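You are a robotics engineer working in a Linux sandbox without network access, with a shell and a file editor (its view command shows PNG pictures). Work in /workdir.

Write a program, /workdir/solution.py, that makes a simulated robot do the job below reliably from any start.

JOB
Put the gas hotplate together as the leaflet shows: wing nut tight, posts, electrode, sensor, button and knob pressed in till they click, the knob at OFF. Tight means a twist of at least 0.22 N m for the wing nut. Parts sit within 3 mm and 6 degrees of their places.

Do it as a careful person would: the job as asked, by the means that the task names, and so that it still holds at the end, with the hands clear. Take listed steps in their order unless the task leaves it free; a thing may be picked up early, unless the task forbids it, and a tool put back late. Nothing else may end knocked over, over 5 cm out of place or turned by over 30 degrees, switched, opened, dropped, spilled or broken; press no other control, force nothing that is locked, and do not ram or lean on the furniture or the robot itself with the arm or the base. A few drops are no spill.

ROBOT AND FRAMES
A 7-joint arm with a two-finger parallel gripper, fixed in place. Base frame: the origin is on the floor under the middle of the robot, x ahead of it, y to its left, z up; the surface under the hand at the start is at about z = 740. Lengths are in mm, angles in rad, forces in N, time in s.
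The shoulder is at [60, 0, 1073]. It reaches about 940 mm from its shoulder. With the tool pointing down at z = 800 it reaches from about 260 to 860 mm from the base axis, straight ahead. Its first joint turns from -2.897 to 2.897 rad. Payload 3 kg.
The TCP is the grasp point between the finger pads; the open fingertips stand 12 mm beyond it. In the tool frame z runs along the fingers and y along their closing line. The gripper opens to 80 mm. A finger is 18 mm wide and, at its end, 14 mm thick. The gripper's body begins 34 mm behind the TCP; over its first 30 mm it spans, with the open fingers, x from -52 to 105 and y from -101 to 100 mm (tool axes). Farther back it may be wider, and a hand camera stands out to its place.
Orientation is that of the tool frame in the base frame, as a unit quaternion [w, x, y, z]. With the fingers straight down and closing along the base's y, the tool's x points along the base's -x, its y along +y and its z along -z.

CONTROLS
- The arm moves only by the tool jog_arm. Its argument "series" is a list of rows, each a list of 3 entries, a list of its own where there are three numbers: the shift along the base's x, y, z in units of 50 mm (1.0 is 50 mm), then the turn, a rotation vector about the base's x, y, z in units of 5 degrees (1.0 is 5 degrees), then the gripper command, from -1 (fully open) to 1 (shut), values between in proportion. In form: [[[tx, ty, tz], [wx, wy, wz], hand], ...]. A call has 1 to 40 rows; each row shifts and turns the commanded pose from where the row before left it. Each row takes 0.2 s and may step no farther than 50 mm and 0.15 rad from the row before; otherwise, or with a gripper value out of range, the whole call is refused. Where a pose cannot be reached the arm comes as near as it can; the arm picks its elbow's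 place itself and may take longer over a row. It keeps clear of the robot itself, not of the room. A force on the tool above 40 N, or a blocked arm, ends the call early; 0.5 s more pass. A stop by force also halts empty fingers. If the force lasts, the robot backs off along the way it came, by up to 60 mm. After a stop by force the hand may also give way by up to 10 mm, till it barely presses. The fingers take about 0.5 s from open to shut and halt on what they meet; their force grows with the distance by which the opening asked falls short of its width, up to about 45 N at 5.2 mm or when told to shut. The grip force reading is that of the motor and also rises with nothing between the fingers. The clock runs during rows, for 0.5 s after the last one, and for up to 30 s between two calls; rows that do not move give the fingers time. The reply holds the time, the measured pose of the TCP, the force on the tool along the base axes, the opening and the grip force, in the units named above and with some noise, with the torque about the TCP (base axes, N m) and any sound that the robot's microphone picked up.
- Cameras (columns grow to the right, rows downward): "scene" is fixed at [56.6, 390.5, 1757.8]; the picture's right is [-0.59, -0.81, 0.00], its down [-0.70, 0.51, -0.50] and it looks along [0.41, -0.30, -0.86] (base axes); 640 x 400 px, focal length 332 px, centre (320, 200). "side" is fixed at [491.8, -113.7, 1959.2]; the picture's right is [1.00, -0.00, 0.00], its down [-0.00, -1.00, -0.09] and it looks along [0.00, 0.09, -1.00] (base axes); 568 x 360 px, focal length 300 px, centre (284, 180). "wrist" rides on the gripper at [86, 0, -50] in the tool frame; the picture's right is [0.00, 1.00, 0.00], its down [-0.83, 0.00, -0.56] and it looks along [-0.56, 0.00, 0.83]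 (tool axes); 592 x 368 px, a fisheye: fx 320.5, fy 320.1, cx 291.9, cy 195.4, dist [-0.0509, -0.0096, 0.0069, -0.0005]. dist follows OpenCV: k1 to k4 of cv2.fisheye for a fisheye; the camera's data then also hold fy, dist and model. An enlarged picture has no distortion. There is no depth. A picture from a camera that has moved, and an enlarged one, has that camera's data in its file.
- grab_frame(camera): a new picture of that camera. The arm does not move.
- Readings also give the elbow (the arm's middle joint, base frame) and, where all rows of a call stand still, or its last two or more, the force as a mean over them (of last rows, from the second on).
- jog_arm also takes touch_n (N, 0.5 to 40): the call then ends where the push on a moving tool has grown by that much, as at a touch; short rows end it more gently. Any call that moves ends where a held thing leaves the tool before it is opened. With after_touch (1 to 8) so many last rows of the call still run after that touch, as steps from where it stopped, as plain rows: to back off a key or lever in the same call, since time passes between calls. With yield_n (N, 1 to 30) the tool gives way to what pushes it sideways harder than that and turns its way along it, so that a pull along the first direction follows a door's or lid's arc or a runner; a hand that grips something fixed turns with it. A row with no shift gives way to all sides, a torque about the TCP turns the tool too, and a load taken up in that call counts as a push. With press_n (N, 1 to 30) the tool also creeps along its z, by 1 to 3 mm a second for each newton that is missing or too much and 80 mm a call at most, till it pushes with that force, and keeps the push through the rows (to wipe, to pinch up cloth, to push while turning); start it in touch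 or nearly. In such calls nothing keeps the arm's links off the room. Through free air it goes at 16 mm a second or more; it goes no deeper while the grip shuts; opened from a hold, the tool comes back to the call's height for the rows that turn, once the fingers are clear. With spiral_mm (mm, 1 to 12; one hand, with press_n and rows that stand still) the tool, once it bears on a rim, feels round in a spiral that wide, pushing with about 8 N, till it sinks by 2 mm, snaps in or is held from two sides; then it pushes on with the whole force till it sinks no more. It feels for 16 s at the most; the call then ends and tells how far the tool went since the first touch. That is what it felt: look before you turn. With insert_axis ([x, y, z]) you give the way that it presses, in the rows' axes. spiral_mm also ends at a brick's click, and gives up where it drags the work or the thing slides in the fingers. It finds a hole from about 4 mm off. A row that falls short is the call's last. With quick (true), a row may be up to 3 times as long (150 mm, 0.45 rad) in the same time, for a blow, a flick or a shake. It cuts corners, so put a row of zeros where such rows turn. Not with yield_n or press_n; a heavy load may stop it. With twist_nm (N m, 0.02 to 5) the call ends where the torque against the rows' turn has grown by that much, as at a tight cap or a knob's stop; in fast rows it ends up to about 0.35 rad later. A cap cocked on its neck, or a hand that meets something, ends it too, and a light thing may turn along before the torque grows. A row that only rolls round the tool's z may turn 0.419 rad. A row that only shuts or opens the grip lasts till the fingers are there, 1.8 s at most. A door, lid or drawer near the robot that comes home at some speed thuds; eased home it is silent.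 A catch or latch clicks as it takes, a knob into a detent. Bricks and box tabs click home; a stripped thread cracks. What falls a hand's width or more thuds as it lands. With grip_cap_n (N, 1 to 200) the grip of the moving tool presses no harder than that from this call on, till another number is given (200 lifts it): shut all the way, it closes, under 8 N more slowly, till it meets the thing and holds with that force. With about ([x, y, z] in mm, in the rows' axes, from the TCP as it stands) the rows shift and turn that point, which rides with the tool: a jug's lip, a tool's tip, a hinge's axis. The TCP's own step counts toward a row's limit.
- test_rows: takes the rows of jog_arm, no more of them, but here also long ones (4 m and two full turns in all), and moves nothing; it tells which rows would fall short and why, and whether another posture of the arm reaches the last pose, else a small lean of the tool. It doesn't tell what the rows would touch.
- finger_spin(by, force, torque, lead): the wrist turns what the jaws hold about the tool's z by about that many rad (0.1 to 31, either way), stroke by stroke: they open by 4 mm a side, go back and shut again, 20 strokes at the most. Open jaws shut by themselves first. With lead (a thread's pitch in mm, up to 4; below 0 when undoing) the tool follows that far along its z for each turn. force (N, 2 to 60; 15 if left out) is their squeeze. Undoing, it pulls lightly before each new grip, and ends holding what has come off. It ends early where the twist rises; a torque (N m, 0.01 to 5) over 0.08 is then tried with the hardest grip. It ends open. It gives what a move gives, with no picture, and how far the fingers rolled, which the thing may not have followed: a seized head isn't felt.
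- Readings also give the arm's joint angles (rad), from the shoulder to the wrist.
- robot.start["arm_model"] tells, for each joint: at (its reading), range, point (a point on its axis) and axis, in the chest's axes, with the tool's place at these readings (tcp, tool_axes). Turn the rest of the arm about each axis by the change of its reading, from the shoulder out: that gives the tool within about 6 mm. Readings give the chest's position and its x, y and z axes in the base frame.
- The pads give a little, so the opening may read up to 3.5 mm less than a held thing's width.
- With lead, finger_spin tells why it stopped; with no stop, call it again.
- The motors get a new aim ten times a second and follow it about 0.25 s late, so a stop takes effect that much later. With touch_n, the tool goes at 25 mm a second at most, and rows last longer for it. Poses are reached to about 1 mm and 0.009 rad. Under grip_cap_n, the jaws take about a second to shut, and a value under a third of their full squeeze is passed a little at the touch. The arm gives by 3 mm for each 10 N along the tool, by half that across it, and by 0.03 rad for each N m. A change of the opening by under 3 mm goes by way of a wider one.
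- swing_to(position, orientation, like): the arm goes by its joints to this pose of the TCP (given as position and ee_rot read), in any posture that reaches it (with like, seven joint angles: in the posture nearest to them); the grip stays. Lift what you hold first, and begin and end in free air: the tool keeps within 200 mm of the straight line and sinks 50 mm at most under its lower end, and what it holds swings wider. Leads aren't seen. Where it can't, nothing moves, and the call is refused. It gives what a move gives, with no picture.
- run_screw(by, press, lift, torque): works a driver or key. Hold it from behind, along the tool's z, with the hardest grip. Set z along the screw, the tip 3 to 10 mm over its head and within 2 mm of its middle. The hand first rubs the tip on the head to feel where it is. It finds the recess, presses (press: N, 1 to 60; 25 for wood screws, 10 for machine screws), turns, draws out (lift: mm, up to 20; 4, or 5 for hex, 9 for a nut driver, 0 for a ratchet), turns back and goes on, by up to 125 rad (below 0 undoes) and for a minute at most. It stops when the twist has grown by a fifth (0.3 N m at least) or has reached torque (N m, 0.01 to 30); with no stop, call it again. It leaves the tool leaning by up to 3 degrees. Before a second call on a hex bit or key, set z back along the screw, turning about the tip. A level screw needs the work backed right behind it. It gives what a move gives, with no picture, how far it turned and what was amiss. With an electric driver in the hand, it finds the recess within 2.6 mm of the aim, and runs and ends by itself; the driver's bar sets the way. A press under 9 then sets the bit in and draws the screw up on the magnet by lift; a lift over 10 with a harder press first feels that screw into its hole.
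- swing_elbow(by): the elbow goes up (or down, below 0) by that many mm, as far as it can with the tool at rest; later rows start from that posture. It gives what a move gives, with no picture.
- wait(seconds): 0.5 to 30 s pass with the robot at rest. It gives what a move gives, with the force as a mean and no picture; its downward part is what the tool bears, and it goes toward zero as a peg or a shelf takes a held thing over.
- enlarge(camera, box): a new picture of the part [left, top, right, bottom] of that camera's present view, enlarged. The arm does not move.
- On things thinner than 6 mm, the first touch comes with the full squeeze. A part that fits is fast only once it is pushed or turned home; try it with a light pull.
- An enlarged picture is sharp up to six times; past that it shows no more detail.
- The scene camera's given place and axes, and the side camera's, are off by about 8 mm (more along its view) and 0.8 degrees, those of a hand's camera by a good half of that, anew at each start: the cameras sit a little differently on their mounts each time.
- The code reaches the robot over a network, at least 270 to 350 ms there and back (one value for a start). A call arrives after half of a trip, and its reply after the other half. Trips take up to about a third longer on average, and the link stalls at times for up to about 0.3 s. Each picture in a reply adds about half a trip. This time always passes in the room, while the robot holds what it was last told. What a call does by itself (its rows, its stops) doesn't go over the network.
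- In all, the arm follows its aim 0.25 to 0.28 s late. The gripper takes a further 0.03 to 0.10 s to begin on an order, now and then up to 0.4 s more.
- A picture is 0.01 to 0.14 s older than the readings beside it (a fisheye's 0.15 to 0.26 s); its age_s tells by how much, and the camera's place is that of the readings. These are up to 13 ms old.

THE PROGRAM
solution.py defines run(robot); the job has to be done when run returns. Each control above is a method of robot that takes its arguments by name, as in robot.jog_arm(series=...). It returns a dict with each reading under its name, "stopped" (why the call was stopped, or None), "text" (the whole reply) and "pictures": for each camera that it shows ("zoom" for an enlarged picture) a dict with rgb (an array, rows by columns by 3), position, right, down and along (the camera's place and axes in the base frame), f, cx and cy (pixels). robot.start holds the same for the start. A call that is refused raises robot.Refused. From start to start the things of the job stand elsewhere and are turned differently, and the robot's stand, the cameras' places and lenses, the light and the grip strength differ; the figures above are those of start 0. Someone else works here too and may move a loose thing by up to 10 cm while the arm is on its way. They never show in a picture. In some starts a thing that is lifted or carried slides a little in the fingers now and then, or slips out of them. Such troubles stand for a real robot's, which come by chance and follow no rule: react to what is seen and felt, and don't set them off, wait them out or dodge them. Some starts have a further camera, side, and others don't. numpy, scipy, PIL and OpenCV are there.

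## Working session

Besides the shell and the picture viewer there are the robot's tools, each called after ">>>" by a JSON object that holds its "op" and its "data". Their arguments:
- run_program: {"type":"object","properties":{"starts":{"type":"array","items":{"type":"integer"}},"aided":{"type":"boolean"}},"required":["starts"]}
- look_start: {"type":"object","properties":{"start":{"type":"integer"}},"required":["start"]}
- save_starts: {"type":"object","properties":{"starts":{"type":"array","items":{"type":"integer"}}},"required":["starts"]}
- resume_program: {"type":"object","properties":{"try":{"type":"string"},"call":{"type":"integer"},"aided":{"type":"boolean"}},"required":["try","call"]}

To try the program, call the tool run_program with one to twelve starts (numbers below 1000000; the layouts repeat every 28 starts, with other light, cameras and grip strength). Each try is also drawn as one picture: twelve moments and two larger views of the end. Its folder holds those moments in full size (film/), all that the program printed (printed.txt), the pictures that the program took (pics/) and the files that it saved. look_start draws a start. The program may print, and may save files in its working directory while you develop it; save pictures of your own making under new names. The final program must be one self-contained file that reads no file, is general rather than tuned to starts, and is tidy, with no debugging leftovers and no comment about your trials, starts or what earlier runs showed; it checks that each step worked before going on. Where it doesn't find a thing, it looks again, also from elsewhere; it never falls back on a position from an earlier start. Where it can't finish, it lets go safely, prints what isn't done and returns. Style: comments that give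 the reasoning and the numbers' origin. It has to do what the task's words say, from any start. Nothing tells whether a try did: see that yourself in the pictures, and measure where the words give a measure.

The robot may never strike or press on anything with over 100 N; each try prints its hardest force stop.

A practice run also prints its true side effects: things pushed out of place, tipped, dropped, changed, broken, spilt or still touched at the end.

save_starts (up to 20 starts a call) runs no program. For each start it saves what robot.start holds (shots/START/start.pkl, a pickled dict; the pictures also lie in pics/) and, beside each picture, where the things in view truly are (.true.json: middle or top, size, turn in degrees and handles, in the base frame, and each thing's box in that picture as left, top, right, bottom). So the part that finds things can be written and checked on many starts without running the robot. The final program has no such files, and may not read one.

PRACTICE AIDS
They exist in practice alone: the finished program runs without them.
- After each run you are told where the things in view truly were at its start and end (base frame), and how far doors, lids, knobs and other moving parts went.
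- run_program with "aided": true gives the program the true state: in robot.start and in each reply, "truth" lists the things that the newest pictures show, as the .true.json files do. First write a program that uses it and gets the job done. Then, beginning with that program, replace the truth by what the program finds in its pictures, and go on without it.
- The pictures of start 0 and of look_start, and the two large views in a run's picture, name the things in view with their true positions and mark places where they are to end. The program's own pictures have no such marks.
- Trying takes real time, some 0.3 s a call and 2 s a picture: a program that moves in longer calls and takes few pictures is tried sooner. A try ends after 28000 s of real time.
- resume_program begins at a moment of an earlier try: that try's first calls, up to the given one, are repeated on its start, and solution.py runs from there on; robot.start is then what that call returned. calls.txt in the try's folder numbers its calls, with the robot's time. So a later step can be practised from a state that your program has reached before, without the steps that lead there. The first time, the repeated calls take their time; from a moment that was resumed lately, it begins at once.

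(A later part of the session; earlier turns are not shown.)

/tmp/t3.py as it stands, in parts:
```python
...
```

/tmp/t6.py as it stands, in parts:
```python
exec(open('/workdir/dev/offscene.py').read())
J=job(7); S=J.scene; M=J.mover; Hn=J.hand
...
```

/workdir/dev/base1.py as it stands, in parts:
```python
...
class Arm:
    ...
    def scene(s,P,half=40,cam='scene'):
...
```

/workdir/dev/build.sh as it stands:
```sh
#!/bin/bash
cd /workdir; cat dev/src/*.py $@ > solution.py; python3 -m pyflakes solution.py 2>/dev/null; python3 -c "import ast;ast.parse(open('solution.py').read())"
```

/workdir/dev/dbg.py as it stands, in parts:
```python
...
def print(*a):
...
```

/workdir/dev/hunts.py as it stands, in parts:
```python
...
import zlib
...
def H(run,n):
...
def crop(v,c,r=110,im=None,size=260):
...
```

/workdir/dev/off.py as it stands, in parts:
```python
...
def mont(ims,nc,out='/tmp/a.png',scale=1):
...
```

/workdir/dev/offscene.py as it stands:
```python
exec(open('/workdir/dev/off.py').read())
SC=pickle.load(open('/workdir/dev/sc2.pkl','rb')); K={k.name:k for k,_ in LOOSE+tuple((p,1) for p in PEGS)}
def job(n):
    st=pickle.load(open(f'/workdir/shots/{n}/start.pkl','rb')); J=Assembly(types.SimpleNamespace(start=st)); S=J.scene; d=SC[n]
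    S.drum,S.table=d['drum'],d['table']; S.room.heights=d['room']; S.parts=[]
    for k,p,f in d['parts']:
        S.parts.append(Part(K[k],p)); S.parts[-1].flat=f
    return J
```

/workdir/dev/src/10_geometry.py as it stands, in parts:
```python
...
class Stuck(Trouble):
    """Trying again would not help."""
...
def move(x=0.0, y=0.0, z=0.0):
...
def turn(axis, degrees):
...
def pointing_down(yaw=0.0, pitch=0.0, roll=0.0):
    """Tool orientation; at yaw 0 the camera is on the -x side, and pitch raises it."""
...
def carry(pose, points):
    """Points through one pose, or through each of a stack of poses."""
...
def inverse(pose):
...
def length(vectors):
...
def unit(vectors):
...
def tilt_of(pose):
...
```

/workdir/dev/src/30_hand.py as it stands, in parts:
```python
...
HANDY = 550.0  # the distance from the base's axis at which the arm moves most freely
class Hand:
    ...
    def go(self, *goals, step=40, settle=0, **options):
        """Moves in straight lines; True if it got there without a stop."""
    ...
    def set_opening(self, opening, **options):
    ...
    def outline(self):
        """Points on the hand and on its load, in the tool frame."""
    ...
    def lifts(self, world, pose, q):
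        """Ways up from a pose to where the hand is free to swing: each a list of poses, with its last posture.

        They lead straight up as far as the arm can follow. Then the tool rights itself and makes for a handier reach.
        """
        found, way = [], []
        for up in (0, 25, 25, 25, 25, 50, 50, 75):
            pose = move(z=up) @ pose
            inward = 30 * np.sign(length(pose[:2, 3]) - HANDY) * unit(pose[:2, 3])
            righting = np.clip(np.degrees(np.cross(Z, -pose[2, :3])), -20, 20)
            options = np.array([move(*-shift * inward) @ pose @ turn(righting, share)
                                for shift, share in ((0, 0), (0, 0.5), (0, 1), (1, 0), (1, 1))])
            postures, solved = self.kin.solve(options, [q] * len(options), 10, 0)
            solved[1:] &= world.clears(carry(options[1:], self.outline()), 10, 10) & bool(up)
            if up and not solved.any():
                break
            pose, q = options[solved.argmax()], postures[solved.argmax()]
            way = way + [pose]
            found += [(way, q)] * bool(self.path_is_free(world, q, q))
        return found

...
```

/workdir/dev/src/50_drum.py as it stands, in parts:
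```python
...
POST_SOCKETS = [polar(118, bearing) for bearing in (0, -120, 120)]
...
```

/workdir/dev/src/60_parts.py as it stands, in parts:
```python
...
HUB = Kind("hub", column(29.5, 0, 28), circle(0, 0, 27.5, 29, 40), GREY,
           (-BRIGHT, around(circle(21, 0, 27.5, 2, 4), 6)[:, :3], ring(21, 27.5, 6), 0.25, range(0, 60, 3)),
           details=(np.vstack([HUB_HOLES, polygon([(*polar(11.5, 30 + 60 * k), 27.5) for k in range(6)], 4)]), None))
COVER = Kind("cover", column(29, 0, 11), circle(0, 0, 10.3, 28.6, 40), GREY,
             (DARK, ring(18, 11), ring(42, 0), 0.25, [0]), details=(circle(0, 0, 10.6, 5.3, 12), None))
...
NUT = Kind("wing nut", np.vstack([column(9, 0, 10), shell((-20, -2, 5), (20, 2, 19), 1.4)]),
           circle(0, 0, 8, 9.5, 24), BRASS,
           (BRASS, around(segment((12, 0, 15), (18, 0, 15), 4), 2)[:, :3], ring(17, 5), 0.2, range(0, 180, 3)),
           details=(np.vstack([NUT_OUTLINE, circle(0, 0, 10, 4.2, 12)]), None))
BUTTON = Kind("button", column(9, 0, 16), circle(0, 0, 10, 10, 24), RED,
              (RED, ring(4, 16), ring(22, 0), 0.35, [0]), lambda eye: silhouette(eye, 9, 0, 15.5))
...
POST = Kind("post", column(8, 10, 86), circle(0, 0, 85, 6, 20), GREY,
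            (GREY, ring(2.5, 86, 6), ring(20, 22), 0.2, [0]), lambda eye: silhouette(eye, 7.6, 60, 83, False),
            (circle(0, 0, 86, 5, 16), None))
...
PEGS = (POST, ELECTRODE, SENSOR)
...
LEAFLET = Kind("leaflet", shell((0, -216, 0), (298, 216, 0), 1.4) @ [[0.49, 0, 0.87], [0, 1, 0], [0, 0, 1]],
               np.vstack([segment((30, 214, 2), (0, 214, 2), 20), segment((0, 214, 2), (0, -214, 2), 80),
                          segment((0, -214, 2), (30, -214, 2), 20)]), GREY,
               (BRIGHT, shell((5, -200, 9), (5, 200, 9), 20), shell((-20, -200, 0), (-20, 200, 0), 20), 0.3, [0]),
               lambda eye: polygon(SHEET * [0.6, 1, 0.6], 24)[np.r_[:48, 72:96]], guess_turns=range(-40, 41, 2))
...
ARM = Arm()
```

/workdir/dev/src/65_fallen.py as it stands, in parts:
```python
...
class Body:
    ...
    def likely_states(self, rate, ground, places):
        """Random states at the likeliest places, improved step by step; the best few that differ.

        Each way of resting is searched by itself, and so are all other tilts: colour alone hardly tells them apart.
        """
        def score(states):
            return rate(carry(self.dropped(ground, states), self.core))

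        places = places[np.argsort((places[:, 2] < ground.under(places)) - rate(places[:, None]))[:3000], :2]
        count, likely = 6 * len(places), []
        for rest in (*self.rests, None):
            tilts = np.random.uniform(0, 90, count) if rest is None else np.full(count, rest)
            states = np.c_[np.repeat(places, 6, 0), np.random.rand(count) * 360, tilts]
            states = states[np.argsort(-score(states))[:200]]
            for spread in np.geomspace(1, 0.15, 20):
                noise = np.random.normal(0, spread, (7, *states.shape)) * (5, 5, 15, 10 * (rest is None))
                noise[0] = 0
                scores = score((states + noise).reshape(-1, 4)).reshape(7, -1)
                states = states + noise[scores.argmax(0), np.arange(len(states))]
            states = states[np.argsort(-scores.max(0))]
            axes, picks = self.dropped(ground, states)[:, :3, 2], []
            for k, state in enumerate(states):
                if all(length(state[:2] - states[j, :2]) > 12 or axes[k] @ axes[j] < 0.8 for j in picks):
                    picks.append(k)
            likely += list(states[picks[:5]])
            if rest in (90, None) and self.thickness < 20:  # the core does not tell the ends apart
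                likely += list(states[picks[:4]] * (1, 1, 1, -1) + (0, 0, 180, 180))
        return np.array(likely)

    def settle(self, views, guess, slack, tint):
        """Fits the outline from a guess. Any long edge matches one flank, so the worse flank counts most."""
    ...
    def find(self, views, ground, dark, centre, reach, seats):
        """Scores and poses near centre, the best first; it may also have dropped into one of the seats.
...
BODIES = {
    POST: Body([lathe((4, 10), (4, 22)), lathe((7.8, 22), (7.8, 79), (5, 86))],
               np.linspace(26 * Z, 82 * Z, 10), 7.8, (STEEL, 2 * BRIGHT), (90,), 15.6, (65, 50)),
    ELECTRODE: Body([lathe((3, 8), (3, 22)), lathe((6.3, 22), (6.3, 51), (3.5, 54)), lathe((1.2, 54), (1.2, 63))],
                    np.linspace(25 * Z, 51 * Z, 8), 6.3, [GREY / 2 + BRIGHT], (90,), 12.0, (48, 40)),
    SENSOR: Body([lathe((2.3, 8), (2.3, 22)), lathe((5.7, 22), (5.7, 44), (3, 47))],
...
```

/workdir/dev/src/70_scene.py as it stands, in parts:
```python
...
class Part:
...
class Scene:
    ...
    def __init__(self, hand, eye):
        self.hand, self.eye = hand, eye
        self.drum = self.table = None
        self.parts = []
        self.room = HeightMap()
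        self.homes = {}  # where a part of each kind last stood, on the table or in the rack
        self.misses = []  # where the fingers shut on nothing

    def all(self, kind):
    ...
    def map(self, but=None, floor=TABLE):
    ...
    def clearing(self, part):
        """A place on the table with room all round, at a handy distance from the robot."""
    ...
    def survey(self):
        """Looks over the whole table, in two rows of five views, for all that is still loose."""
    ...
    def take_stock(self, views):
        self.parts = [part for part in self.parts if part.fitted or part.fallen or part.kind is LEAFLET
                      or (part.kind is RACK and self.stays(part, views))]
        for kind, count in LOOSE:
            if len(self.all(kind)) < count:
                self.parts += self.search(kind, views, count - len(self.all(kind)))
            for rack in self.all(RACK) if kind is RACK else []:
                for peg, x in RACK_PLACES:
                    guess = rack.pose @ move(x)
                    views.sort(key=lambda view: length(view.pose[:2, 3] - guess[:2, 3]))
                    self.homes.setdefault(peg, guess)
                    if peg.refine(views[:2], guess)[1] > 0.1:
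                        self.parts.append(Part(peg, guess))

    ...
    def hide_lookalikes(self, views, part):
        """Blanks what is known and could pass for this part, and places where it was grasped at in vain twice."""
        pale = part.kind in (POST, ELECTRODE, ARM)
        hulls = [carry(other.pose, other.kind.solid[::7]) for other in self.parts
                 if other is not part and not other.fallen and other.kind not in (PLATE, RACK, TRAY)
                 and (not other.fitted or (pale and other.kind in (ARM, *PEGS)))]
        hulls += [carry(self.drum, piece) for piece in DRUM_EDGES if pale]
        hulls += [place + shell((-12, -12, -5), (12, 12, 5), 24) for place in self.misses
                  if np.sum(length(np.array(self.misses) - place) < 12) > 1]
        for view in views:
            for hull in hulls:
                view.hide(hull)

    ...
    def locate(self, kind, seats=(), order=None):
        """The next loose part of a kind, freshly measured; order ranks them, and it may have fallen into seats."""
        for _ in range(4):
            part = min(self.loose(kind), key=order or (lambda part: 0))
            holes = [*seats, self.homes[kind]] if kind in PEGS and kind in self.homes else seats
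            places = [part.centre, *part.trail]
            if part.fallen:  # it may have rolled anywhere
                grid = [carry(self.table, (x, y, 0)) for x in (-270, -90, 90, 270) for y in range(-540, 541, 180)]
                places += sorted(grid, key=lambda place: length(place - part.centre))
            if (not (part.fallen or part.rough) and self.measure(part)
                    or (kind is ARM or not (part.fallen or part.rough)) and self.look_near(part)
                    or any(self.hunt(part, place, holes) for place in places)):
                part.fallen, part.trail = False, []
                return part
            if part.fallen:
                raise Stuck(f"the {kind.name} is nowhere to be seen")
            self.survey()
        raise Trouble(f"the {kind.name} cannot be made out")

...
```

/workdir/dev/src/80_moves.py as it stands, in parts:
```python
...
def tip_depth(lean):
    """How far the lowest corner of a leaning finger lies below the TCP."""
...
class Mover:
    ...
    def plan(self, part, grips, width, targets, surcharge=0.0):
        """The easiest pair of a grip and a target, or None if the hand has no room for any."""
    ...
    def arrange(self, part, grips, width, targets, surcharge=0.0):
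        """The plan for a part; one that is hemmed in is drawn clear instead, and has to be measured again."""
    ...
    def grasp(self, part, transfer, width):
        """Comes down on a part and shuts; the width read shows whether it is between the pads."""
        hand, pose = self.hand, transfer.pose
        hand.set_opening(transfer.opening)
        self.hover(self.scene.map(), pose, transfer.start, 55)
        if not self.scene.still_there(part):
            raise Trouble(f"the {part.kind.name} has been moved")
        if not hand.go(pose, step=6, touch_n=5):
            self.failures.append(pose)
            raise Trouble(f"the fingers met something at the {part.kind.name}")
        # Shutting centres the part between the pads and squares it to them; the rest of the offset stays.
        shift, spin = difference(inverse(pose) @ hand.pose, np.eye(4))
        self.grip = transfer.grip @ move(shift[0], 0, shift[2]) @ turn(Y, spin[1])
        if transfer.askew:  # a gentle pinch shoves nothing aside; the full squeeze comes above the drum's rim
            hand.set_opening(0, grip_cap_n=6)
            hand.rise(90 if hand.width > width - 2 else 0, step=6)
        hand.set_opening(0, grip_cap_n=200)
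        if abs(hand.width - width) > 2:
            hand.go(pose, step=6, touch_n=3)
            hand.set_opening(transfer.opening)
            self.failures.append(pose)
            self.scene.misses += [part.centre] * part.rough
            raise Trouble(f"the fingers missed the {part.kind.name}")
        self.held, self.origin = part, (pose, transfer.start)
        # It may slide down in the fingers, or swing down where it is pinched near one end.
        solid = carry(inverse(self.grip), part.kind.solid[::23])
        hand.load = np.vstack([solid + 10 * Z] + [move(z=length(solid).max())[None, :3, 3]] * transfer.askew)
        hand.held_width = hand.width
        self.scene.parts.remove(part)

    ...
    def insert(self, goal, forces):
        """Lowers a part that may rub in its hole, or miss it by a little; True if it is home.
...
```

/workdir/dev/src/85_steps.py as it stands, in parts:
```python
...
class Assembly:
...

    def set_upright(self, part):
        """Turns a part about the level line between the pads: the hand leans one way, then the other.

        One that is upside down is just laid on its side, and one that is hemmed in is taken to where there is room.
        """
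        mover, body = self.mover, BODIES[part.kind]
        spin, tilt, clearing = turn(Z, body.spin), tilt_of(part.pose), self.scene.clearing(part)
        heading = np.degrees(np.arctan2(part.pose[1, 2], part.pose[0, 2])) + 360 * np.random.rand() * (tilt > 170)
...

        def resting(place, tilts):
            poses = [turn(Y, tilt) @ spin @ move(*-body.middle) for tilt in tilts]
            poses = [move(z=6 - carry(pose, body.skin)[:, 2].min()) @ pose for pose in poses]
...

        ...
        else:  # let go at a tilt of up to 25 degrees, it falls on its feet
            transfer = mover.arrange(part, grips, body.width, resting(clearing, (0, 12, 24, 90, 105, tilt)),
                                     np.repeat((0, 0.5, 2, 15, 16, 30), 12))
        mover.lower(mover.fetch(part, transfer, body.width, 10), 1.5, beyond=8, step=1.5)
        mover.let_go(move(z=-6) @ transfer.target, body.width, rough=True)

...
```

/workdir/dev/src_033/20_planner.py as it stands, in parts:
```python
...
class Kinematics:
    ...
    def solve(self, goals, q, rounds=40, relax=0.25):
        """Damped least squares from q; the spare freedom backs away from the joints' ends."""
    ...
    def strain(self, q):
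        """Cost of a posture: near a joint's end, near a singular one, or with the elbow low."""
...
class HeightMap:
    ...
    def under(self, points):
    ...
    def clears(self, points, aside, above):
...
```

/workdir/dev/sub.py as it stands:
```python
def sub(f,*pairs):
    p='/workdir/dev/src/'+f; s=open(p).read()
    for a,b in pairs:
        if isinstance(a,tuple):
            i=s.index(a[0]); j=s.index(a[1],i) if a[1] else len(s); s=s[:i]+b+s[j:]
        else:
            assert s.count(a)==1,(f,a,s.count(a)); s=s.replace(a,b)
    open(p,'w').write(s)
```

```bash
cd /workdir; cat > /tmp/p.py <<'E'
import sys; sys.path.insert(0,'/workdir/dev')
from sub import sub
sub('30_hand.py',
(('        found, way = [], []','            way = way + [pose]'),'''        found, way = [], []
        for up in (0, 25, 25, 25, 25, 50, 50, 75):
            inward = 30 * np.sign(length(pose[:2, 3]) - HANDY) * unit(pose[:2, 3])
            righting = np.clip(np.degrees(np.cross(Z, -pose[2, :3])), -20, 20)
            options = np.array([move(*-shift * inward) @ pose @ turn(righting, share)
                                for shift, share in ((0, 0), (0, 0.5), (0, 1), (1, 0), (1, 1))])
            postures, solved = self.kin.solve(move(z=up) @ options, [q] * len(options), 10, 0)
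            solved[1:] &= world.clears(carry(options[1:], self.outline()), 6, 5) & bool(up)
            if up and not solved.any():
                break
            best = (solved * (1 + np.isfinite(self.kin.strain(postures)))).argmax()
            pose, q = move(z=up) @ options[best], postures[best]
'''))
E
python3 /tmp/p.py; python3 /tmp/t6.py | tail -8; grep "find.*button" runs/037*/log.txt runs/034_start9/log.txt | cut -c1-170 | tail -22; ls runs/034_start*/hunt* | wc -l; grep -n "find.*\(hub\|knob\|cover\|nut\)" runs/03[5-7]*/log.txt | cut -c1-150 | head -40
```

```text
8.716056085511587 [ 1.2  0.4 -0.4  2.5  2.4  0.2  0.9] [ 0.2  0.2 -0.9] [-2.9 -1.7 -2.9  0.1 -2.9 -0.6 -3.6] [2.9 1.7 2.9 3.  2.9 3.1 2.1]
0 True [ 1.17  0.35 -0.33  2.53  2.33  0.11  0.92] True [ 1.1   0.35 -0.27  2.52  2.36  0.09  0.87] [22.27] [-26.77] [-44.25] [106.66]
30 True [ 1.1   0.25 -0.24  2.57  2.18  0.03  1.05] True [ 0.89  0.25 -0.06  2.54  2.29 -0.01  0.91] [52.27] [3.23] [-14.25] [136.66]
60 True [ 0.98  0.13 -0.08  2.66  1.86 -0.03  1.38] True [ 0.88  0.13  0.01  2.65  1.88 -0.04  1.36] [82.27] [33.23] [15.75] [166.66]
100 False [ 0.69 -0.07  0.17  2.87  1.   -0.02  2.08] False [ 0.24 -0.08  0.63  2.85  1.11  0.02  2.08] [122.] [73.16] [55.19] [206.06]
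150 False [-0.03 -0.4   0.88  2.87  1.04  0.33  2.08] True [-0.42 -0.79  1.28  2.82  1.41  0.72  2.05] [171.77] [123.4] [105.4] [256.41]
4 [369.16 237.24 859.35] [ 0.24  0.24 -0.94] [ 0.94  0.06 -0.03  2.74  1.57 -0.04  1.68]
route 4 2 2
runs/037_start35/log.txt:   [459 866s] find 19 button 120 3 0.86 [-236.   36.    8.] no truth
runs/037_start35/log.txt:   [467 879s] find 20 button 20 3 0.66 [-237.   36.    8.] no truth
runs/037_start35/log.txt:   [492 925s] find 21 button 120 3 0.87 [-236.   35.    8.] no truth
runs/037_start36/log.txt:   [227 444s] find 6 button 120 3 0.79 [-148.  -12.   68.] no truth
runs/037_start36/log.txt:   [235 457s] find 7 button 20 3 0.66 [-148.  -13.   68.] no truth
runs/037_start36/log.txt:   [254 502s] find 8 button 120 3 0.80 [-169.   -3.   68.] no truth
runs/037_start36/log.txt:   [262 515s] find 9 button 20 3 0.64 [-170.   -3.   68.] no truth
runs/037_start36/log.txt:   [281 565s] find 10 button 120 3 0.78 [-181.   -0.   68.] no truth
runs/037_start36/log.txt:   [289 579s] find 11 button 20 3 0.64 [-181.   -0.   68.] no truth
runs/037_start36/log.txt:   [308 624s] find 12 button 120 3 0.82 [-196.   14.   67.] no truth
runs/037_start36/log.txt:   [316 640s] find 13 button 20 3 0.69 [-196.   14.   67.] no truth
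runs/037_start36/log.txt:   [337 679s] find 14 button 120 3 0.73 [-180.  194.    8.] no truth
runs/037_start36/log.txt:   [345 691s] find 15 button 20 3 0.54 [-180.  194.    8.] no truth
runs/037_start36/log.txt:   [370 744s] find 16 button 120 3 0.86 [-193.  203.    9.] no truth
runs/037_start36/log.txt:   [378 756s] find 17 button 20 3 0.50 [-193.  203.    8.] no truth
runs/037_start36/log.txt:   [396 789s] find 18 button 120 3 0.86 [-193.  205.    9.] no truth
runs/037_start36/log.txt:   [404 801s] find 19 button 20 3 0.51 [-192.  205.    8.] no truth
runs/037_start36/log.txt:   [422 834s] find 20 button 120 3 0.01 [-300.   92.    9.] no truth
runs/037_start40/log.txt:   [282 576s] find 7 button 120 3 0.84 [-180.   -9.   67.] no truth
runs/037_start40/log.txt:   [290 590s] find 8 button 20 3 0.60 [-180.   -9.   67.] no truth
runs/034_start9/log.txt:   [7245 14277s] find 575 button 120 3 0.71 [-214.   63.   10.] no truth
runs/034_start9/log.txt:   [7253 14288s] find 576 button 20 3 0.62 [-215.   63.    9.] no truth
236
runs/035_start10/log.txt:205:   [575 1226s] find 1 cover 120 3 0.13 [126. -31.  42.] true-est [113.6 357.2 -23.7] yaw -154.0/-122 tilt 0/0
runs/035_start10/log.txt:206:   [583 1238s] find 2 cover 120 3 0.25 [ 95. -91.  49.] true-est [177.4 378.  -31.2] yaw -154.0/-128 tilt 0/95
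runs/035_start10/log.txt:207:   [591 1250s] find 3 cover 20 3 0.14 [103. -31.  73.] true-est [130.  340.7 -54.1] yaw -154.0/23 tilt 0/0
runs/035_start10/log.txt:208:   [599 1264s] find 4 cover 120 3 0.46 [-46. 302.  20.] true-est [-0.7  0.6 -1.5] yaw -154.0/-161 tilt 0/1
runs/035_start10/log.txt:209:   [607 1277s] find 5 cover 20 3 0.20 [-46. 304.  21.] true-est [-1.8 -1.5 -2.6] yaw -154.0/-50 tilt 0/0
runs/035_start10/log.txt:210:   [615 1289s] find 6 cover 20 3 0.08 [ 35. 113.  54.] true-est [ 75.8 191.5 -35.9] yaw -154.0/-164 tilt 0/117
runs/035_start10/log.txt:211:   [623 1302s] find 7 cover 120 3 0.17 [114. -50.  79.] true-est [135.  362.1 -60.5] yaw -154.0/-117 tilt 0/94
runs/035_start10/log.txt:212:   [631 1315s] find 8 cover 120 3 0.18 [128. -19.  61.] true-est [103.8 349.2 -43.4] yaw -154.0/-29 tilt 0/85
runs/035_start10/log.txt:213:   [639 1328s] find 9 cover 120 3 0.12 [-313. -101.    6.] true-est [473.4  96.2  13.1] yaw -154.0/121 tilt 0/0
runs/035_start10/log.txt:214:   [647 1339s] find 10 cover 120 3 0.08 [-314.  125.    6.] true-est [313.7 -64.   12.8] yaw -154.0/163 tilt 0/0
runs/035_start10/log.txt:215:   [655 1351s] find 11 cover 120 3 0.18 [  -6. -300.   26.] true-est [397.1 453.6  -7.3] yaw -154.0/-141 tilt 0/58
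runs/035_start10/log.txt:216:   [663 1365s] find 12 cover 120 3 0.31 [-46. 303.  19.] true-est [-1.1 -0.9 -1.1] yaw -154.0/17 tilt 0/171
runs/035_start10/log.txt:217:   [671 1377s] find 13 cover 20 3 0.27 [-46. 304.  21.] true-est [-1.6 -1.4 -2.8] yaw -154.0/-88 tilt 0/0
runs/035_start10/log.txt:218:   [679 1391s] find 14 cover 120 3 0.20 [  27. -300.   27.] true-est [373.7 477.9  -8.8] yaw -154.0/-115 tilt 0/119
runs/035_start10/log.txt:219:   [687 1403s] find 15 cover 120 3 0.18 [ -30. -298.   32.] true-est [412.4 435.7 -13.7] yaw -154.0/-155 tilt 0/120
runs/035_start10/log.txt:220:   [695 1416s] find 16 cover 120 3 0.07 [ 53. 305.   7.] true-est [-72.5  68.6  10.3] yaw -154.0/-90 tilt 0/174
runs/035_start10/log.txt:221:   [703 1428s] find 17 cover 120 3 0.56 [-46. 303.  18.] true-est [-1.7 -0.4  0.2] yaw -154.0/-77 tilt 0/1
runs/035_start10/log.txt:222:   [711 1440s] find 18 cover 20 3 0.22 [-47. 304.  21.] true-est [-1.4 -1.6 -2.9] yaw -154.0/-176 tilt 0/0
runs/035_start10/log.txt:223:   [719 1460s] find 19 cover 120 3 0.09 [ 434. -191.   25.] true-est [  9.  688.2  -7.4] yaw -154.0/-44 tilt 0/76
runs/035_start10/log.txt:224:   [727 1472s] find 20 cover 120 3 0.08 [229. 115.  29.] true-est [-63.  327.  -11.1] yaw -154.0/136 tilt 0/77
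runs/035_start10/log.txt:225:   [736 1488s] find 21 cover 120 3 0.09 [ 431. -297.   24.] true-est [ 86.1 760.7  -6.3] yaw -154.0/-43 tilt 0/68
runs/035_start10/log.txt:226:   [744 1501s] find 22 cover 120 3 0.09 [  76. -533.    4.] true-est [503.8 677.2  14.1] yaw -154.0/-20 tilt 0/174
runs/035_start10/log.txt:227:   [753 1518s] find 23 cover 120 3 0.02 [221. 242.  24.] true-est [-146.9  230.9   -6.3] yaw -154.0/144 tilt 0/100
runs/035_start10/log.txt:228:   [761 1531s] find 24 cover 120 3 0.06 [-97. 450.  14.] true-est [ -69.  -140.9    4.1] yaw -154.0/81 tilt 0/161
runs/035_start10/log.txt:229:   [770 1547s] find 25 cover 120 3 0.07 [ 173. -533.    2.] true-est [435.7 745.4  15.5] yaw -154.0/-61 tilt 0/178
runs/035_start10/log.txt:230:   [778 1559s] find 26 cover 120 3 0.13 [-238. -558.   -5.] true-est [743.1 472.2  22.5] yaw -154.0/150 tilt 0/170
runs/035_start10/log.txt:231:   [787 1574s] find 27 cover 120 3 0.07 [ 99. 467.  12.] true-est [-219.1  -13.8    5.2] yaw -154.0/29 tilt 0/170
runs/035_start10/log.txt:232:   [795 1586s] find 28 cover 120 3 0.10 [-103.  441.   19.] true-est [ -58.9 -138.3   -0.7] yaw -154.0/43 tilt 0/0
runs/035_start10/log.txt:233:   [805 1605s] find 29 cover 120 3 0.30 [ 410. -562.   -0.] true-est [288.2 933.7  17.9] yaw -154.0/-96 tilt 0/156
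runs/035_start10/log.txt:234:   [815 1626s] find 30 cover 120 3 0.02 [201. 466.  31.] true-est [-291.2   58.9  -13.3] yaw -154.0/-46 tilt 0/82
runs/035_start10/log.txt:235:   [825 1644s] find 31 cover 120 3 0.13 [ 10. 530.  20.] true-est [-201.  -121.4   -2.3] yaw -154.0/131 tilt 0/175
runs/035_start10/log.txt:236:   [835 1659s] find 32 cover 120 3 0.14 [-220.  724.   27.] true-est [-175.5 -420.9   -9.3] yaw -154.0/48 tilt 0/78
runs/035_start7/log.txt:12:   [59 124s] find 1 hub 120 3 0.30 [-229.  222.   27.] true-est [ -2.7   4.9 -13.1] yaw 101.0/-65 tilt 0/89
runs/035_start7/log.txt:13:   [67 137s] find 2 hub 20 3 0.14 [-227.  225.   28.] true-est [ -2.    0.7 -14.4] yaw 101.0/148 tilt 0/90
runs/035_start7/log.txt:14:   [75 149s] find 3 hub 120 3 0.30 [-229.  232.   27.] true-est [  4.   -2.9 -12.7] yaw 101.0/147 tilt 0/91
runs/035_start7/log.txt:15:   [83 164s] find 4 hub 20 3 0.19 [-227.  226.   26.] true-est [ -1.7   0.6 -12.3] yaw 101.0/73 tilt 0/90
runs/035_start7/log.txt:16:   [91 180s] find 5 hub 120 3 0.35 [-228.  214.   27.] true-est [ -9.1   9.2 -13.2] yaw 101.0/-60 tilt 0/90
runs/035_start7/log.txt:17:   [99 195s] find 6 hub 20 3 0.16 [-227.  225.   25.] true-est [ -2.5   1.  -11. ] yaw 101.0/159 tilt 0/89
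runs/035_start7/log.txt:18:   [107 209s] find 7 hub 120 3 0.07 [-98. 363.  43.] true-est [   4.2 -188.2  -28.9] yaw 101.0/79 tilt 0/90
runs/035_start7/log.txt:19:   [115 220s] find 8 hub 120 3 0.11 [-127.  415.   42.] true-est [  61.  -203.8  -28.3] yaw 101.0/-128 tilt 0/90
```

```bash
cd /workdir; cat > /tmp/t7.py <<'E'
exec(open('/workdir/dev/hunts.py').read())
ims=[]
for run,n in (('037_start36',7),('037_start36',13),('037_start36',15),('037_start36',17),('037_start36',19),('036_start35',2),('036_start35',4),('037_start35',4)):
    d=H(run,n); B=BODIES[BUTTON]
    F=B.find(d['views'],d['ground'],d['dark'] if 'dark' in d else d['drum'][None,:2,3],d['centre'],d['reach'],d['seats']); p=F[0][1]
    print(run,n,[('%.2f'%s,'%.0f'%tilt_of(q),'%.0f'%np.degrees(np.arctan2(q[1,2],q[0,2]))) for s,q in F[:6]])
    for v in d['views']:
        ims.append(crop(v,carry(p,B.middle),20,size=200))
mont(ims,6)
E
python3 /tmp/t7.py
```

```text
037_start36 7 [('0.67', '180', '109'), ('0.64', '180', '126'), ('0.36', '90', '122'), ('0.35', '90', '123'), ('0.34', '90', '134'), ('0.34', '90', '133')]
037_start36 13 [('0.68', '180', '144'), ('0.65', '180', '145'), ('0.40', '90', '-56'), ('0.39', '90', '-56'), ('0.39', '90', '-124'), ('0.38', '90', '-56')]
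037_start36 15 [('0.55', '180', '-94'), ('0.46', '180', '-69'), ('0.31', '90', '113'), ('0.30', '90', '113'), ('0.30', '84', '68'), ('0.30', '90', '115')]
037_start36 17 [('0.50', '78', '61'), ('0.49', '78', '60'), ('0.49', '78', '60'), ('0.49', '78', '60'), ('0.48', '78', '60'), ('0.44', '0', '32')]
037_start36 19 [('0.64', '90', '-26'), ('0.62', '91', '-30'), ('0.59', '90', '-26'), ('0.51', '102', '-117'), ('0.51', '77', '62'), ('0.51', '102', '-117')]
036_start35 2 [('0.53', '180', '115'), ('0.50', '180', '97'), ('0.35', '90', '-25'), ('0.34', '90', '-26'), ('0.34', '90', '-25'), ('0.34', '90', '-51')]
036_start35 4 [('0.69', '180', '-22'), ('0.69', '180', '-72'), ('0.33', '90', '-171'), ('0.31', '98', '-163'), ('0.31', '90', '-171'), ('0.31', '99', '-163')]
037_start35 4 [('0.70', '0', '-163'), ('0.69', '0', '-122'), ('0.33', '90', '-22'), ('0.32', '90', '-22'), ('0.32', '84', '-162'), ('0.32', '90', '-23')]
```

View /tmp/a.png

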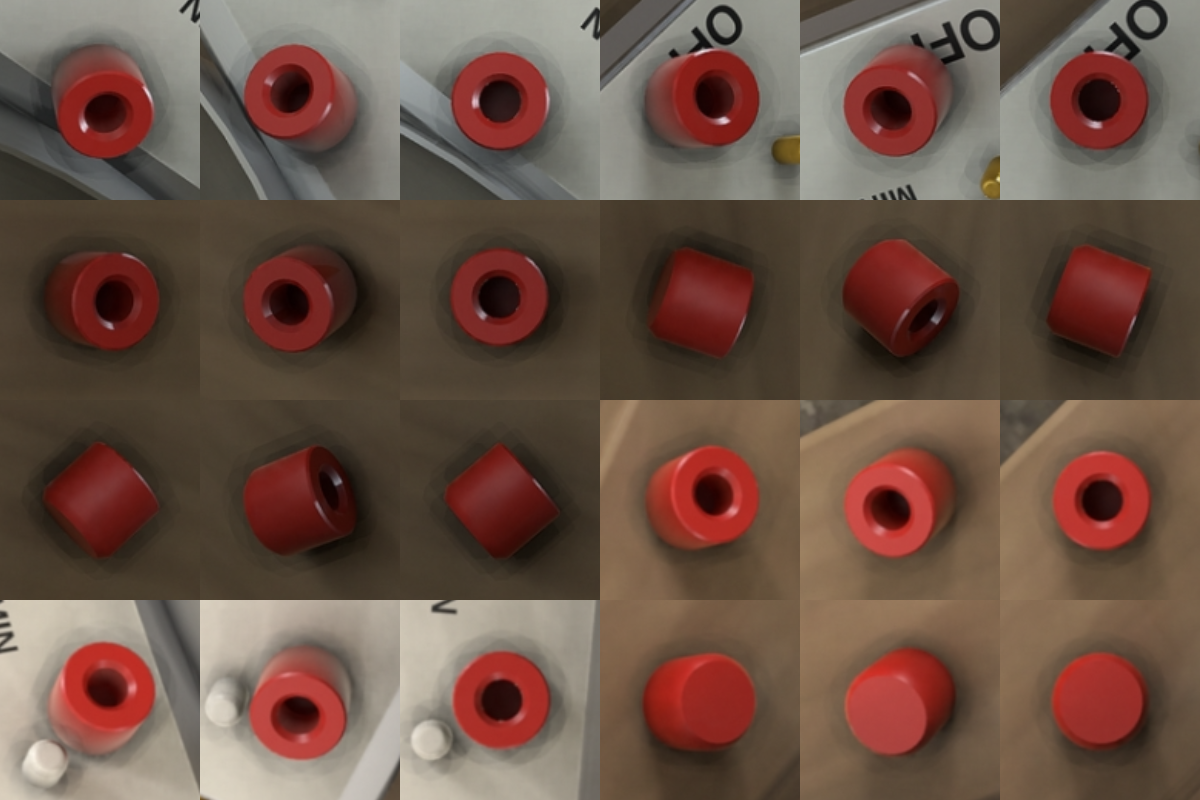

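```bash
cd /workdir; cat > /tmp/p.py <<'E'
import sys; sys.path.insert(0,'/workdir/dev')
from sub import sub
sub('65_fallen.py',
('''                likely += list(states[picks[:4]] * (1, 1, 1, -1) + (0, 0, 180, 180))
''','''                likely += list(states[picks[:4]] * (1, 1, 1, -1) + (0, 0, 180, 180))
            if rest in (90, 95) and np.ptp(self.core, axis=0).max() < 2 * self.thickness:  # nor a stubby part's heading
                likely += [states[0] + (0, 0, yaw, 0) for yaw in range(30, 360, 30)]
'''))
sub('70_scene.py',
('''            if part.fallen:
                raise Stuck(f"the {kind.name} is nowhere to be seen")
            self.survey()
''','''            if part.fallen:
                raise Stuck(f"the {kind.name} is nowhere to be seen")
            if part.rough:
                part.fallen = True
            else:
                self.survey()
'''),
('if part.fitted or part.fallen or part.kind is LEAFLET','if part.fitted or part.fallen or part.rough or part.kind is LEAFLET'),
('- place) < 12) > 1]','- place) < 12) > 2]'),
('and places where it was grasped at in vain twice','and places where it was grasped at in vain'),
("self.misses = []  # where the fingers shut on nothing","self.misses = []  # where the fingers shut on the wrong width; twice, if on nothing"))
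sub('80_moves.py',
('''            hand.go(pose, step=6, touch_n=3)
            hand.set_opening(transfer.opening)
            self.failures.append(pose)
            self.scene.misses += [part.centre] * part.rough
''','''            self.scene.misses += [part.centre] * part.rough * (2 if hand.width < 4 else 1)
            self.failures.append(pose)
            hand.go(pose, step=6, touch_n=3)
            hand.set_opening(transfer.opening)
'''))
sub('85_steps.py',
(('    def set_upright','        def resting('),'''    def turning_grips(self, part, heading):
        """Grips across the axis of a part that has tipped toward this heading; the pads stay off the ground."""
        body, tilt = BODIES[part.kind], tilt_of(part.pose)
        spin = turn(Z, body.spin)
        part.pose = move(*carry(part.pose, body.middle)) @ turn(Z, heading) @ turn(Y, tilt) @ spin @ move(*-body.middle)
        skin = carry(part.pose, body.skin)
        ground, grips = max(skin[:, 2].min(), np.median(self.scene.map(but=part).under(skin))), []
        for hold in body.holds:
            level = inverse(spin) @ move(z=hold) @ turn(Y, -tilt)
            room = (part.pose @ level)[2, 3] - ground
            grips += [(level @ move(z=max(tip_depth(lean) + 1.5 - room, 0)) @ pointing_down(yaw, lean), abs(lean) / 50)
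                      for yaw in (0, 180) for lean in range(-50, 51, 10)]
        return grips

    def set_upright(self, part):
        """Turns a part about the level line between the pads: the hand leans one way, then the other.

        One that is upside down is just laid on its side, and one that is hemmed in is taken to where there is room.
        """
        mover, body = self.mover, BODIES[part.kind]
        spin, tilt = turn(Z, body.spin), tilt_of(part.pose)
        heading = np.degrees(np.arctan2(part.pose[1, 2], part.pose[0, 2]))
        grips = self.turning_grips(part, heading)

'''),
('''            transfer = mover.arrange(part, grips, body.width, resting(clearing, (0, 12, 24, 90, 105, tilt)),
                                     np.repeat((0, 0.5, 2, 15, 16, 30), 12))
''','''            targets = resting(self.scene.clearing(part), (0, 12, 24, 90, 105, tilt))
            tolls = np.repeat((0, 0.5, 2, 15, 16, 30), 12)
            if tilt > 170:  # it can be taken from any side
                def cost(heading):
                    transfer = mover.plan(part, self.turning_grips(part, heading), body.width, targets, tolls)
                    return transfer.cost if transfer else np.inf

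                grips = self.turning_grips(part, min(range(0, 180, 15), key=cost))
            transfer = mover.arrange(part, grips, body.width, targets, tolls)
'''))
E
python3 /tmp/p.py; python3 /tmp/t3.py 037_start36:17,17,19,19,15 ; cat > /tmp/t8.py <<'E'
exec(open('/workdir/dev/offscene.py').read())
class Stop(Exception): pass
for n in (7,9,10):
  J=job(n); S=J.scene; M=J.mover
  S.parts=[p for p in S.parts if p.kind not in (ARM,HUB,COVER,NUT)+PEGS]
  for s in POST_SOCKETS:
    p=Part(POST,S.drum@move(*s,14)); p.fitted=True; S.parts.append(p)
  b=S.all(BUTTON)[0]
  def fetch(part,T,*a): print('   cost %.1f tilt %.0f -> %.0f'%(T.cost,180-tilt_of(T.pose),tilt_of(T.target))); raise Stop
  def drag(part,d): print('   drag',d and d.cost); raise Stop
  M.fetch=fetch; M.drag=drag
  for x,y in ((-148,-12),(-169,-3),(-181,0),(-196,14),(-158,-25)):
    b.pose=S.drum@move(x,y,60+15.5)@turn(X,180); b.rough=True; t0=time.time(); print(n,x,y,end='')
    try: J.set_upright(b)
    except Stop: pass
  print('%.1fs'%(time.time()-t0))
E
python3 /tmp/t8.py
```

```text
037_start36 17 button 20 0.73 next 0.00 tilt 90  3s
037_start36 17 button 20 0.74 next 0.00 tilt 90  3s
037_start36 19 button 20 0.78 next 0.00 tilt 90  3s
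037_start36 19 button 20 0.78 next 0.00 tilt 90  3s
037_start36 15 button 20 0.55 next 0.00 tilt 180  3s
7 -148 -12   cost 32.5 tilt 0 -> 180
7 -169 -3   cost 21.6 tilt 30 -> 105
7 -181 0   cost 18.2 tilt 30 -> 105
7 -196 14   cost 18.3 tilt 30 -> 105
7 -158 -25   cost 22.6 tilt 30 -> 105
7.0s
9 -148 -12   drag 21.221049381087166
9 -169 -3   cost 32.4 tilt 0 -> 180
9 -181 0   cost 18.3 tilt 30 -> 105
9 -196 14   cost 19.5 tilt 30 -> 105
9 -158 -25   cost 23.7 tilt 30 -> 105
6.7s
10 -148 -12   cost 32.6 tilt 10 -> 180
10 -169 -3   cost 24.1 tilt 40 -> 105
10 -181 0   cost 19.0 tilt 30 -> 105
10 -196 14   cost 18.8 tilt 30 -> 105
10 -158 -25   cost 20.3 tilt 40 -> 105
7.1s
```

```bash
cd /workdir; dev/build.sh dev/dbg.py
```

```text
(no output)
```

>>> {"op": "run_program", "data": {"starts": [63,37,38,29], "aided": true}}

```text
start 63: the program ran to its end; ended at 1638 s after 669 calls; force stops 0; side effects: none; picture: runs/038_start63/film.png
truly, at the start (base frame, mm): gas hotplate drum middle [542.0, 344.0, 784.0], turned -45.0 degrees; burner hub middle [248.0, 369.0, 754.0], turned 101.0 degrees; burner arm middle [634.0, 38.0, 747.0], turned 163.0 degrees; burner arm middle [555.0, 79.0, 747.0], turned 31.0 degrees; burner arm middle [701.0, -21.0, 747.0], turned 55.0 degrees; burner arm middle [771.0, 413.0, 747.0], turned -88.0 degrees; burner arm middle [734.0, 328.0, 747.0], turned 29.0 degrees; burner arm middle [775.0, 195.0, 762.0], turned 31.0 degrees; burner cover middle [53.0, 578.0, 745.0], turned -92.0 degrees; crepe plate middle [262.0, 676.0, 752.0], turned 131.0 degrees; wing nut middle [204.0, 460.0, 749.0], turned 104.0 degrees; plate post middle [836.0, 111.0, 788.0], turned -60.0 degrees; plate post middle [875.0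, 133.0, 788.0], turned -60.0 degrees; plate post middle [914.0, 155.0, 788.0], turned -60.0 degrees; spark electrode middle [797.0, 89.0, 776.0], turned -60.0 degrees; flame sensor middle [757.0, 67.0, 776.0], turned -60.0 degrees
truly, at the end (base frame, mm): gas hotplate drum middle [542.0, 344.0, 784.0], turned -45.0 degrees; burner hub middle [569.0, 372.0, 776.0], turned 76.0 degrees; burner arm middle [553.0, 310.0, 791.0], turned -105.0 degrees; burner arm middle [630.0, 388.0, 791.0], turned 15.0 degrees; burner arm middle [585.0, 433.0, 791.0], turned 75.0 degrees; burner arm middle [508.0, 354.0, 791.0], turned -165.0 degrees; burner arm middle [614.0, 327.0, 791.0], turned -45.0 degrees; burner arm middle [523.0, 416.0, 791.0], turned 135.0 degrees; burner cover middle [569.0, 371.0, 808.0], turned -152.0 degrees; crepe plate middle [570.0, 373.0, 844.0], turned 135.0 degrees; plate post middle [652.0, 455.0, 802.0], turned 14.0 degrees; plate post middle [600.0, 258.0, 802.0], turned -105.0 degrees; plate post middle [455.0, 402.0, 802.0], turned -91.0 degrees; gas knob middle [429.0, 266.0, 811.0], turned -47.0 degrees; red spark button middle [472.0, 224.0, 808.0], turned 35.0 degrees; burner arm rest middle [719.0, 191.0, 750.0], turned -136.0 degrees
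[] drops 0 troubles 1    [668 1638s] end cpu 180 mem 306

start 37: the program ran to its end; ended at 1725 s after 734 calls; force stops 0; side effects: none; picture: runs/038_start37/film.png
truly, at the start (base frame, mm): gas hotplate drum middle [692.0, -2.0, 784.0], turned -89.0 degrees; burner hub middle [471.0, 268.0, 754.0], turned -94.0 degrees; burner arm middle [631.0, -233.0, 755.0], turned 6.0 degrees; burner arm middle [826.0, -423.0, 747.0], turned -82.0 degrees; burner arm middle [502.0, -286.0, 747.0], turned 43.0 degrees; burner arm middle [474.0, -3.0, 747.0], turned 68.0 degrees; burner arm middle [791.0, -189.0, 751.0], turned 163.0 degrees; burner arm middle [901.0, -272.0, 747.0], turned -34.0 degrees; burner cover middle [532.0, 617.0, 745.0], turned -116.0 degrees; crepe plate middle [733.0, 396.0, 752.0], turned 88.0 degrees; wing nut middle [551.0, 218.0, 749.0], turned -95.0 degrees; plate post middle [710.0, -335.0, 788.0], turned -90.0 degrees; plate post middle [755.0, -335.0, 788.0], turned -90.0 degrees; plate post middle [800.0, -335.0, 788.0], turned -90.0 degrees; spark electrode middle [665.0, -335.0, 776.0], turned -90.0 degrees; flame sensor middle [620.0, -335.0, 776.0], turned -90.0 degrees
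truly, at the end (base frame, mm): gas hotplate drum middle [692.0, -2.0, 784.0], turned -89.0 degrees; burner hub middle [730.0, -2.0, 776.0], turned -149.0 degrees; burner arm middle [729.0, 61.0, 791.0], turned 91.0 degrees; burner arm middle [732.0, -65.0, 791.0], turned -89.0 degrees; burner arm middle [786.0, -32.0, 791.0], turned -29.0 degrees; burner arm middle [677.0, -35.0, 791.0], turned -149.0 degrees; burner arm middle [675.0, 29.0, 791.0], turned 151.0 degrees; burner cover middle [730.0, -2.0, 808.0], turned -176.0 degrees; crepe plate middle [732.0, -2.0, 844.0], turned 91.0 degrees; plate post middle [849.0, 1.0, 802.0], turned 45.0 degrees; plate post middle [674.0, -105.0, 802.0], turned -120.0 degrees; plate post middle [669.0, 99.0, 802.0], turned -119.0 degrees; gas knob middle [557.0, 20.0, 811.0], turned -93.0 degrees; red spark button middle [558.0, -40.0, 808.0], turned -128.0 degrees; hotplate leaflet middle [1017.0, 248.0, 873.0], turned -86.0 degrees; burner arm rest middle [691.0, -224.0, 750.0], turned 177.0 degrees
[] drops 0 troubles 0    [733 1725s] end cpu 239 mem 264

start 38: the program ran to its end; ended at 1871 s after 780 calls; force stops 0; side effects: none; picture: runs/038_start38/film.png
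truly, at the start (base frame, mm): gas hotplate drum middle [415.0, -401.0, 784.0], turned -135.0 degrees; burner hub middle [439.0, -124.0, 754.0], turned -90.0 degrees; burner arm middle [140.0, -466.0, 747.0], turned 27.0 degrees; burner arm middle [274.0, -450.0, 751.0], turned -43.0 degrees; burner arm middle [180.0, -736.0, 747.0], turned -53.0 degrees; burner arm middle [201.0, -540.0, 762.0], turned -107.0 degrees; burner arm middle [347.0, -732.0, 751.0], turned -4.0 degrees; burner arm middle [396.0, -647.0, 754.0], turned -44.0 degrees; burner cover middle [656.0, 21.0, 745.0], turned -142.0 degrees; crepe plate middle [732.0, -145.0, 752.0], turned -138.0 degrees; wing nut middle [555.0, -35.0, 749.0], turned 78.0 degrees; plate post middle [194.0, -668.0, 788.0], turned -135.0 degrees; plate post middle [226.0, -700.0, 788.0], turned -135.0 degrees; plate post middle [258.0, -732.0, 788.0], turned -135.0 degrees; spark electrode middle [163.0, -636.0, 776.0], turned -135.0 degrees; flame sensor middle [131.0, -605.0, 776.0], turned -135.0 degrees
truly, at the end (base frame, mm): gas hotplate drum middle [415.0, -401.0, 784.0], turned -135.0 degrees; burner arm middle [486.0, -383.0, 791.0], turned 45.0 degrees; burner arm middle [425.0, -367.0, 791.0], turned 105.0 degrees; burner arm middle [380.0, -412.0, 791.0], turned 165.0 degrees; burner arm middle [459.0, -489.0, 791.0], turned -75.0 degrees; burner arm middle [397.0, -473.0, 791.0], turned -134.0 degrees; burner arm middle [502.0, -444.0, 791.0], turned -15.0 degrees; burner cover middle [442.0, -428.0, 808.0], turned 175.0 degrees; crepe plate middle [443.0, -427.0, 844.0], turned -135.0 degrees; plate post middle [526.0, -511.0, 802.0], turned -135.0 degrees; plate post middle [328.0, -459.0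, 802.0], turned -120.0 degrees; plate post middle [472.0, -314.0, 802.0], turned 90.0 degrees; gas knob middle [337.0, -288.0, 811.0], turned -128.0 degrees; red spark button middle [295.0, -331.0, 808.0], turned -94.0 degrees; burner arm rest middle [267.0, -572.0, 750.0], turned 132.0 degrees; hotplate leaflet middle [862.0, -441.0, 873.0], turned -132.0 degrees
[] drops 2 troubles 2    [777 1871s] end cpu 299 mem 306

start 29: the program ran to its end; ended at 1375 s after 585 calls; force stops 0; side effects: none; picture: runs/038_start29/film.png
truly, at the start (base frame, mm): gas hotplate drum middle [485.0, -259.0, 784.0], turned -135.0 degrees; burner hub middle [518.0, 68.0, 754.0], turned 142.0 degrees; burner arm middle [276.0, -347.0, 759.0], turned 35.0 degrees; burner arm middle [294.0, -445.0, 762.0], turned -96.0 degrees; burner arm middle [388.0, -663.0, 747.0], turned -11.0 degrees; burner arm middle [497.0, -542.0, 747.0], turned 78.0 degrees; burner arm middle [371.0, -493.0, 762.0], turned -136.0 degrees; burner arm middle [402.0, -524.0, 762.0], turned -136.0 degrees; burner cover middle [775.0, 264.0, 745.0], turned -136.0 degrees; crepe plate middle [795.0, -31.0, 752.0], turned -142.0 degrees; wing nut middle [617.0, 115.0, 749.0], turned -153.0 degrees; plate post middle [201.0, -539.0, 788.0], turned -153.0 degrees; plate post middle [221.0, -579.0, 788.0], turned -153.0 degrees; plate post middle [242.0, -619.0, 788.0], turned -153.0 degrees; spark electrode middle [180.0, -499.0, 776.0], turned -153.0 degrees; flame sensor middle [159.0, -459.0, 776.0], turned -153.0 degrees
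truly, at the end (base frame, mm): gas hotplate drum middle [485.0, -259.0, 784.0], turned -135.0 degrees; burner hub middle [513.0, -286.0, 776.0], turned 105.0 degrees; burner arm middle [557.0, -242.0, 791.0], turned 45.0 degrees; burner arm middle [529.0, -348.0, 791.0], turned -75.0 degrees; burner arm middle [497.0, -225.0, 791.0], turned 105.0 degrees; burner arm middle [574.0, -303.0, 791.0], turned -15.0 degrees; burner arm middle [468.0, -331.0, 791.0], turned -135.0 degrees; burner arm middle [451.0, -270.0, 791.0], turned 165.0 degrees; burner cover middle [512.0, -286.0, 808.0], turned 164.0 degrees; crepe plate middle [513.0, -288.0, 844.0], turned -135.0 degrees; wing nut middle [513.0, -286.0, 823.0], turned 98.0 degrees; plate post middle [596.0, -370.0, 802.0], turned -3.0 degrees; plate post middle [399.0, -317.0, 802.0], turned -168.0 degrees; plate post middle [543.0, -172.0, 802.0], turned 87.0 degrees; gas knob middle [408.0, -146.0, 811.0], turned -139.0 degrees; red spark button middle [366.0, -189.0, 809.0], turned 141.0 degrees
[] drops 0 troubles 1    [583 1375s] end cpu 159 mem 246
```

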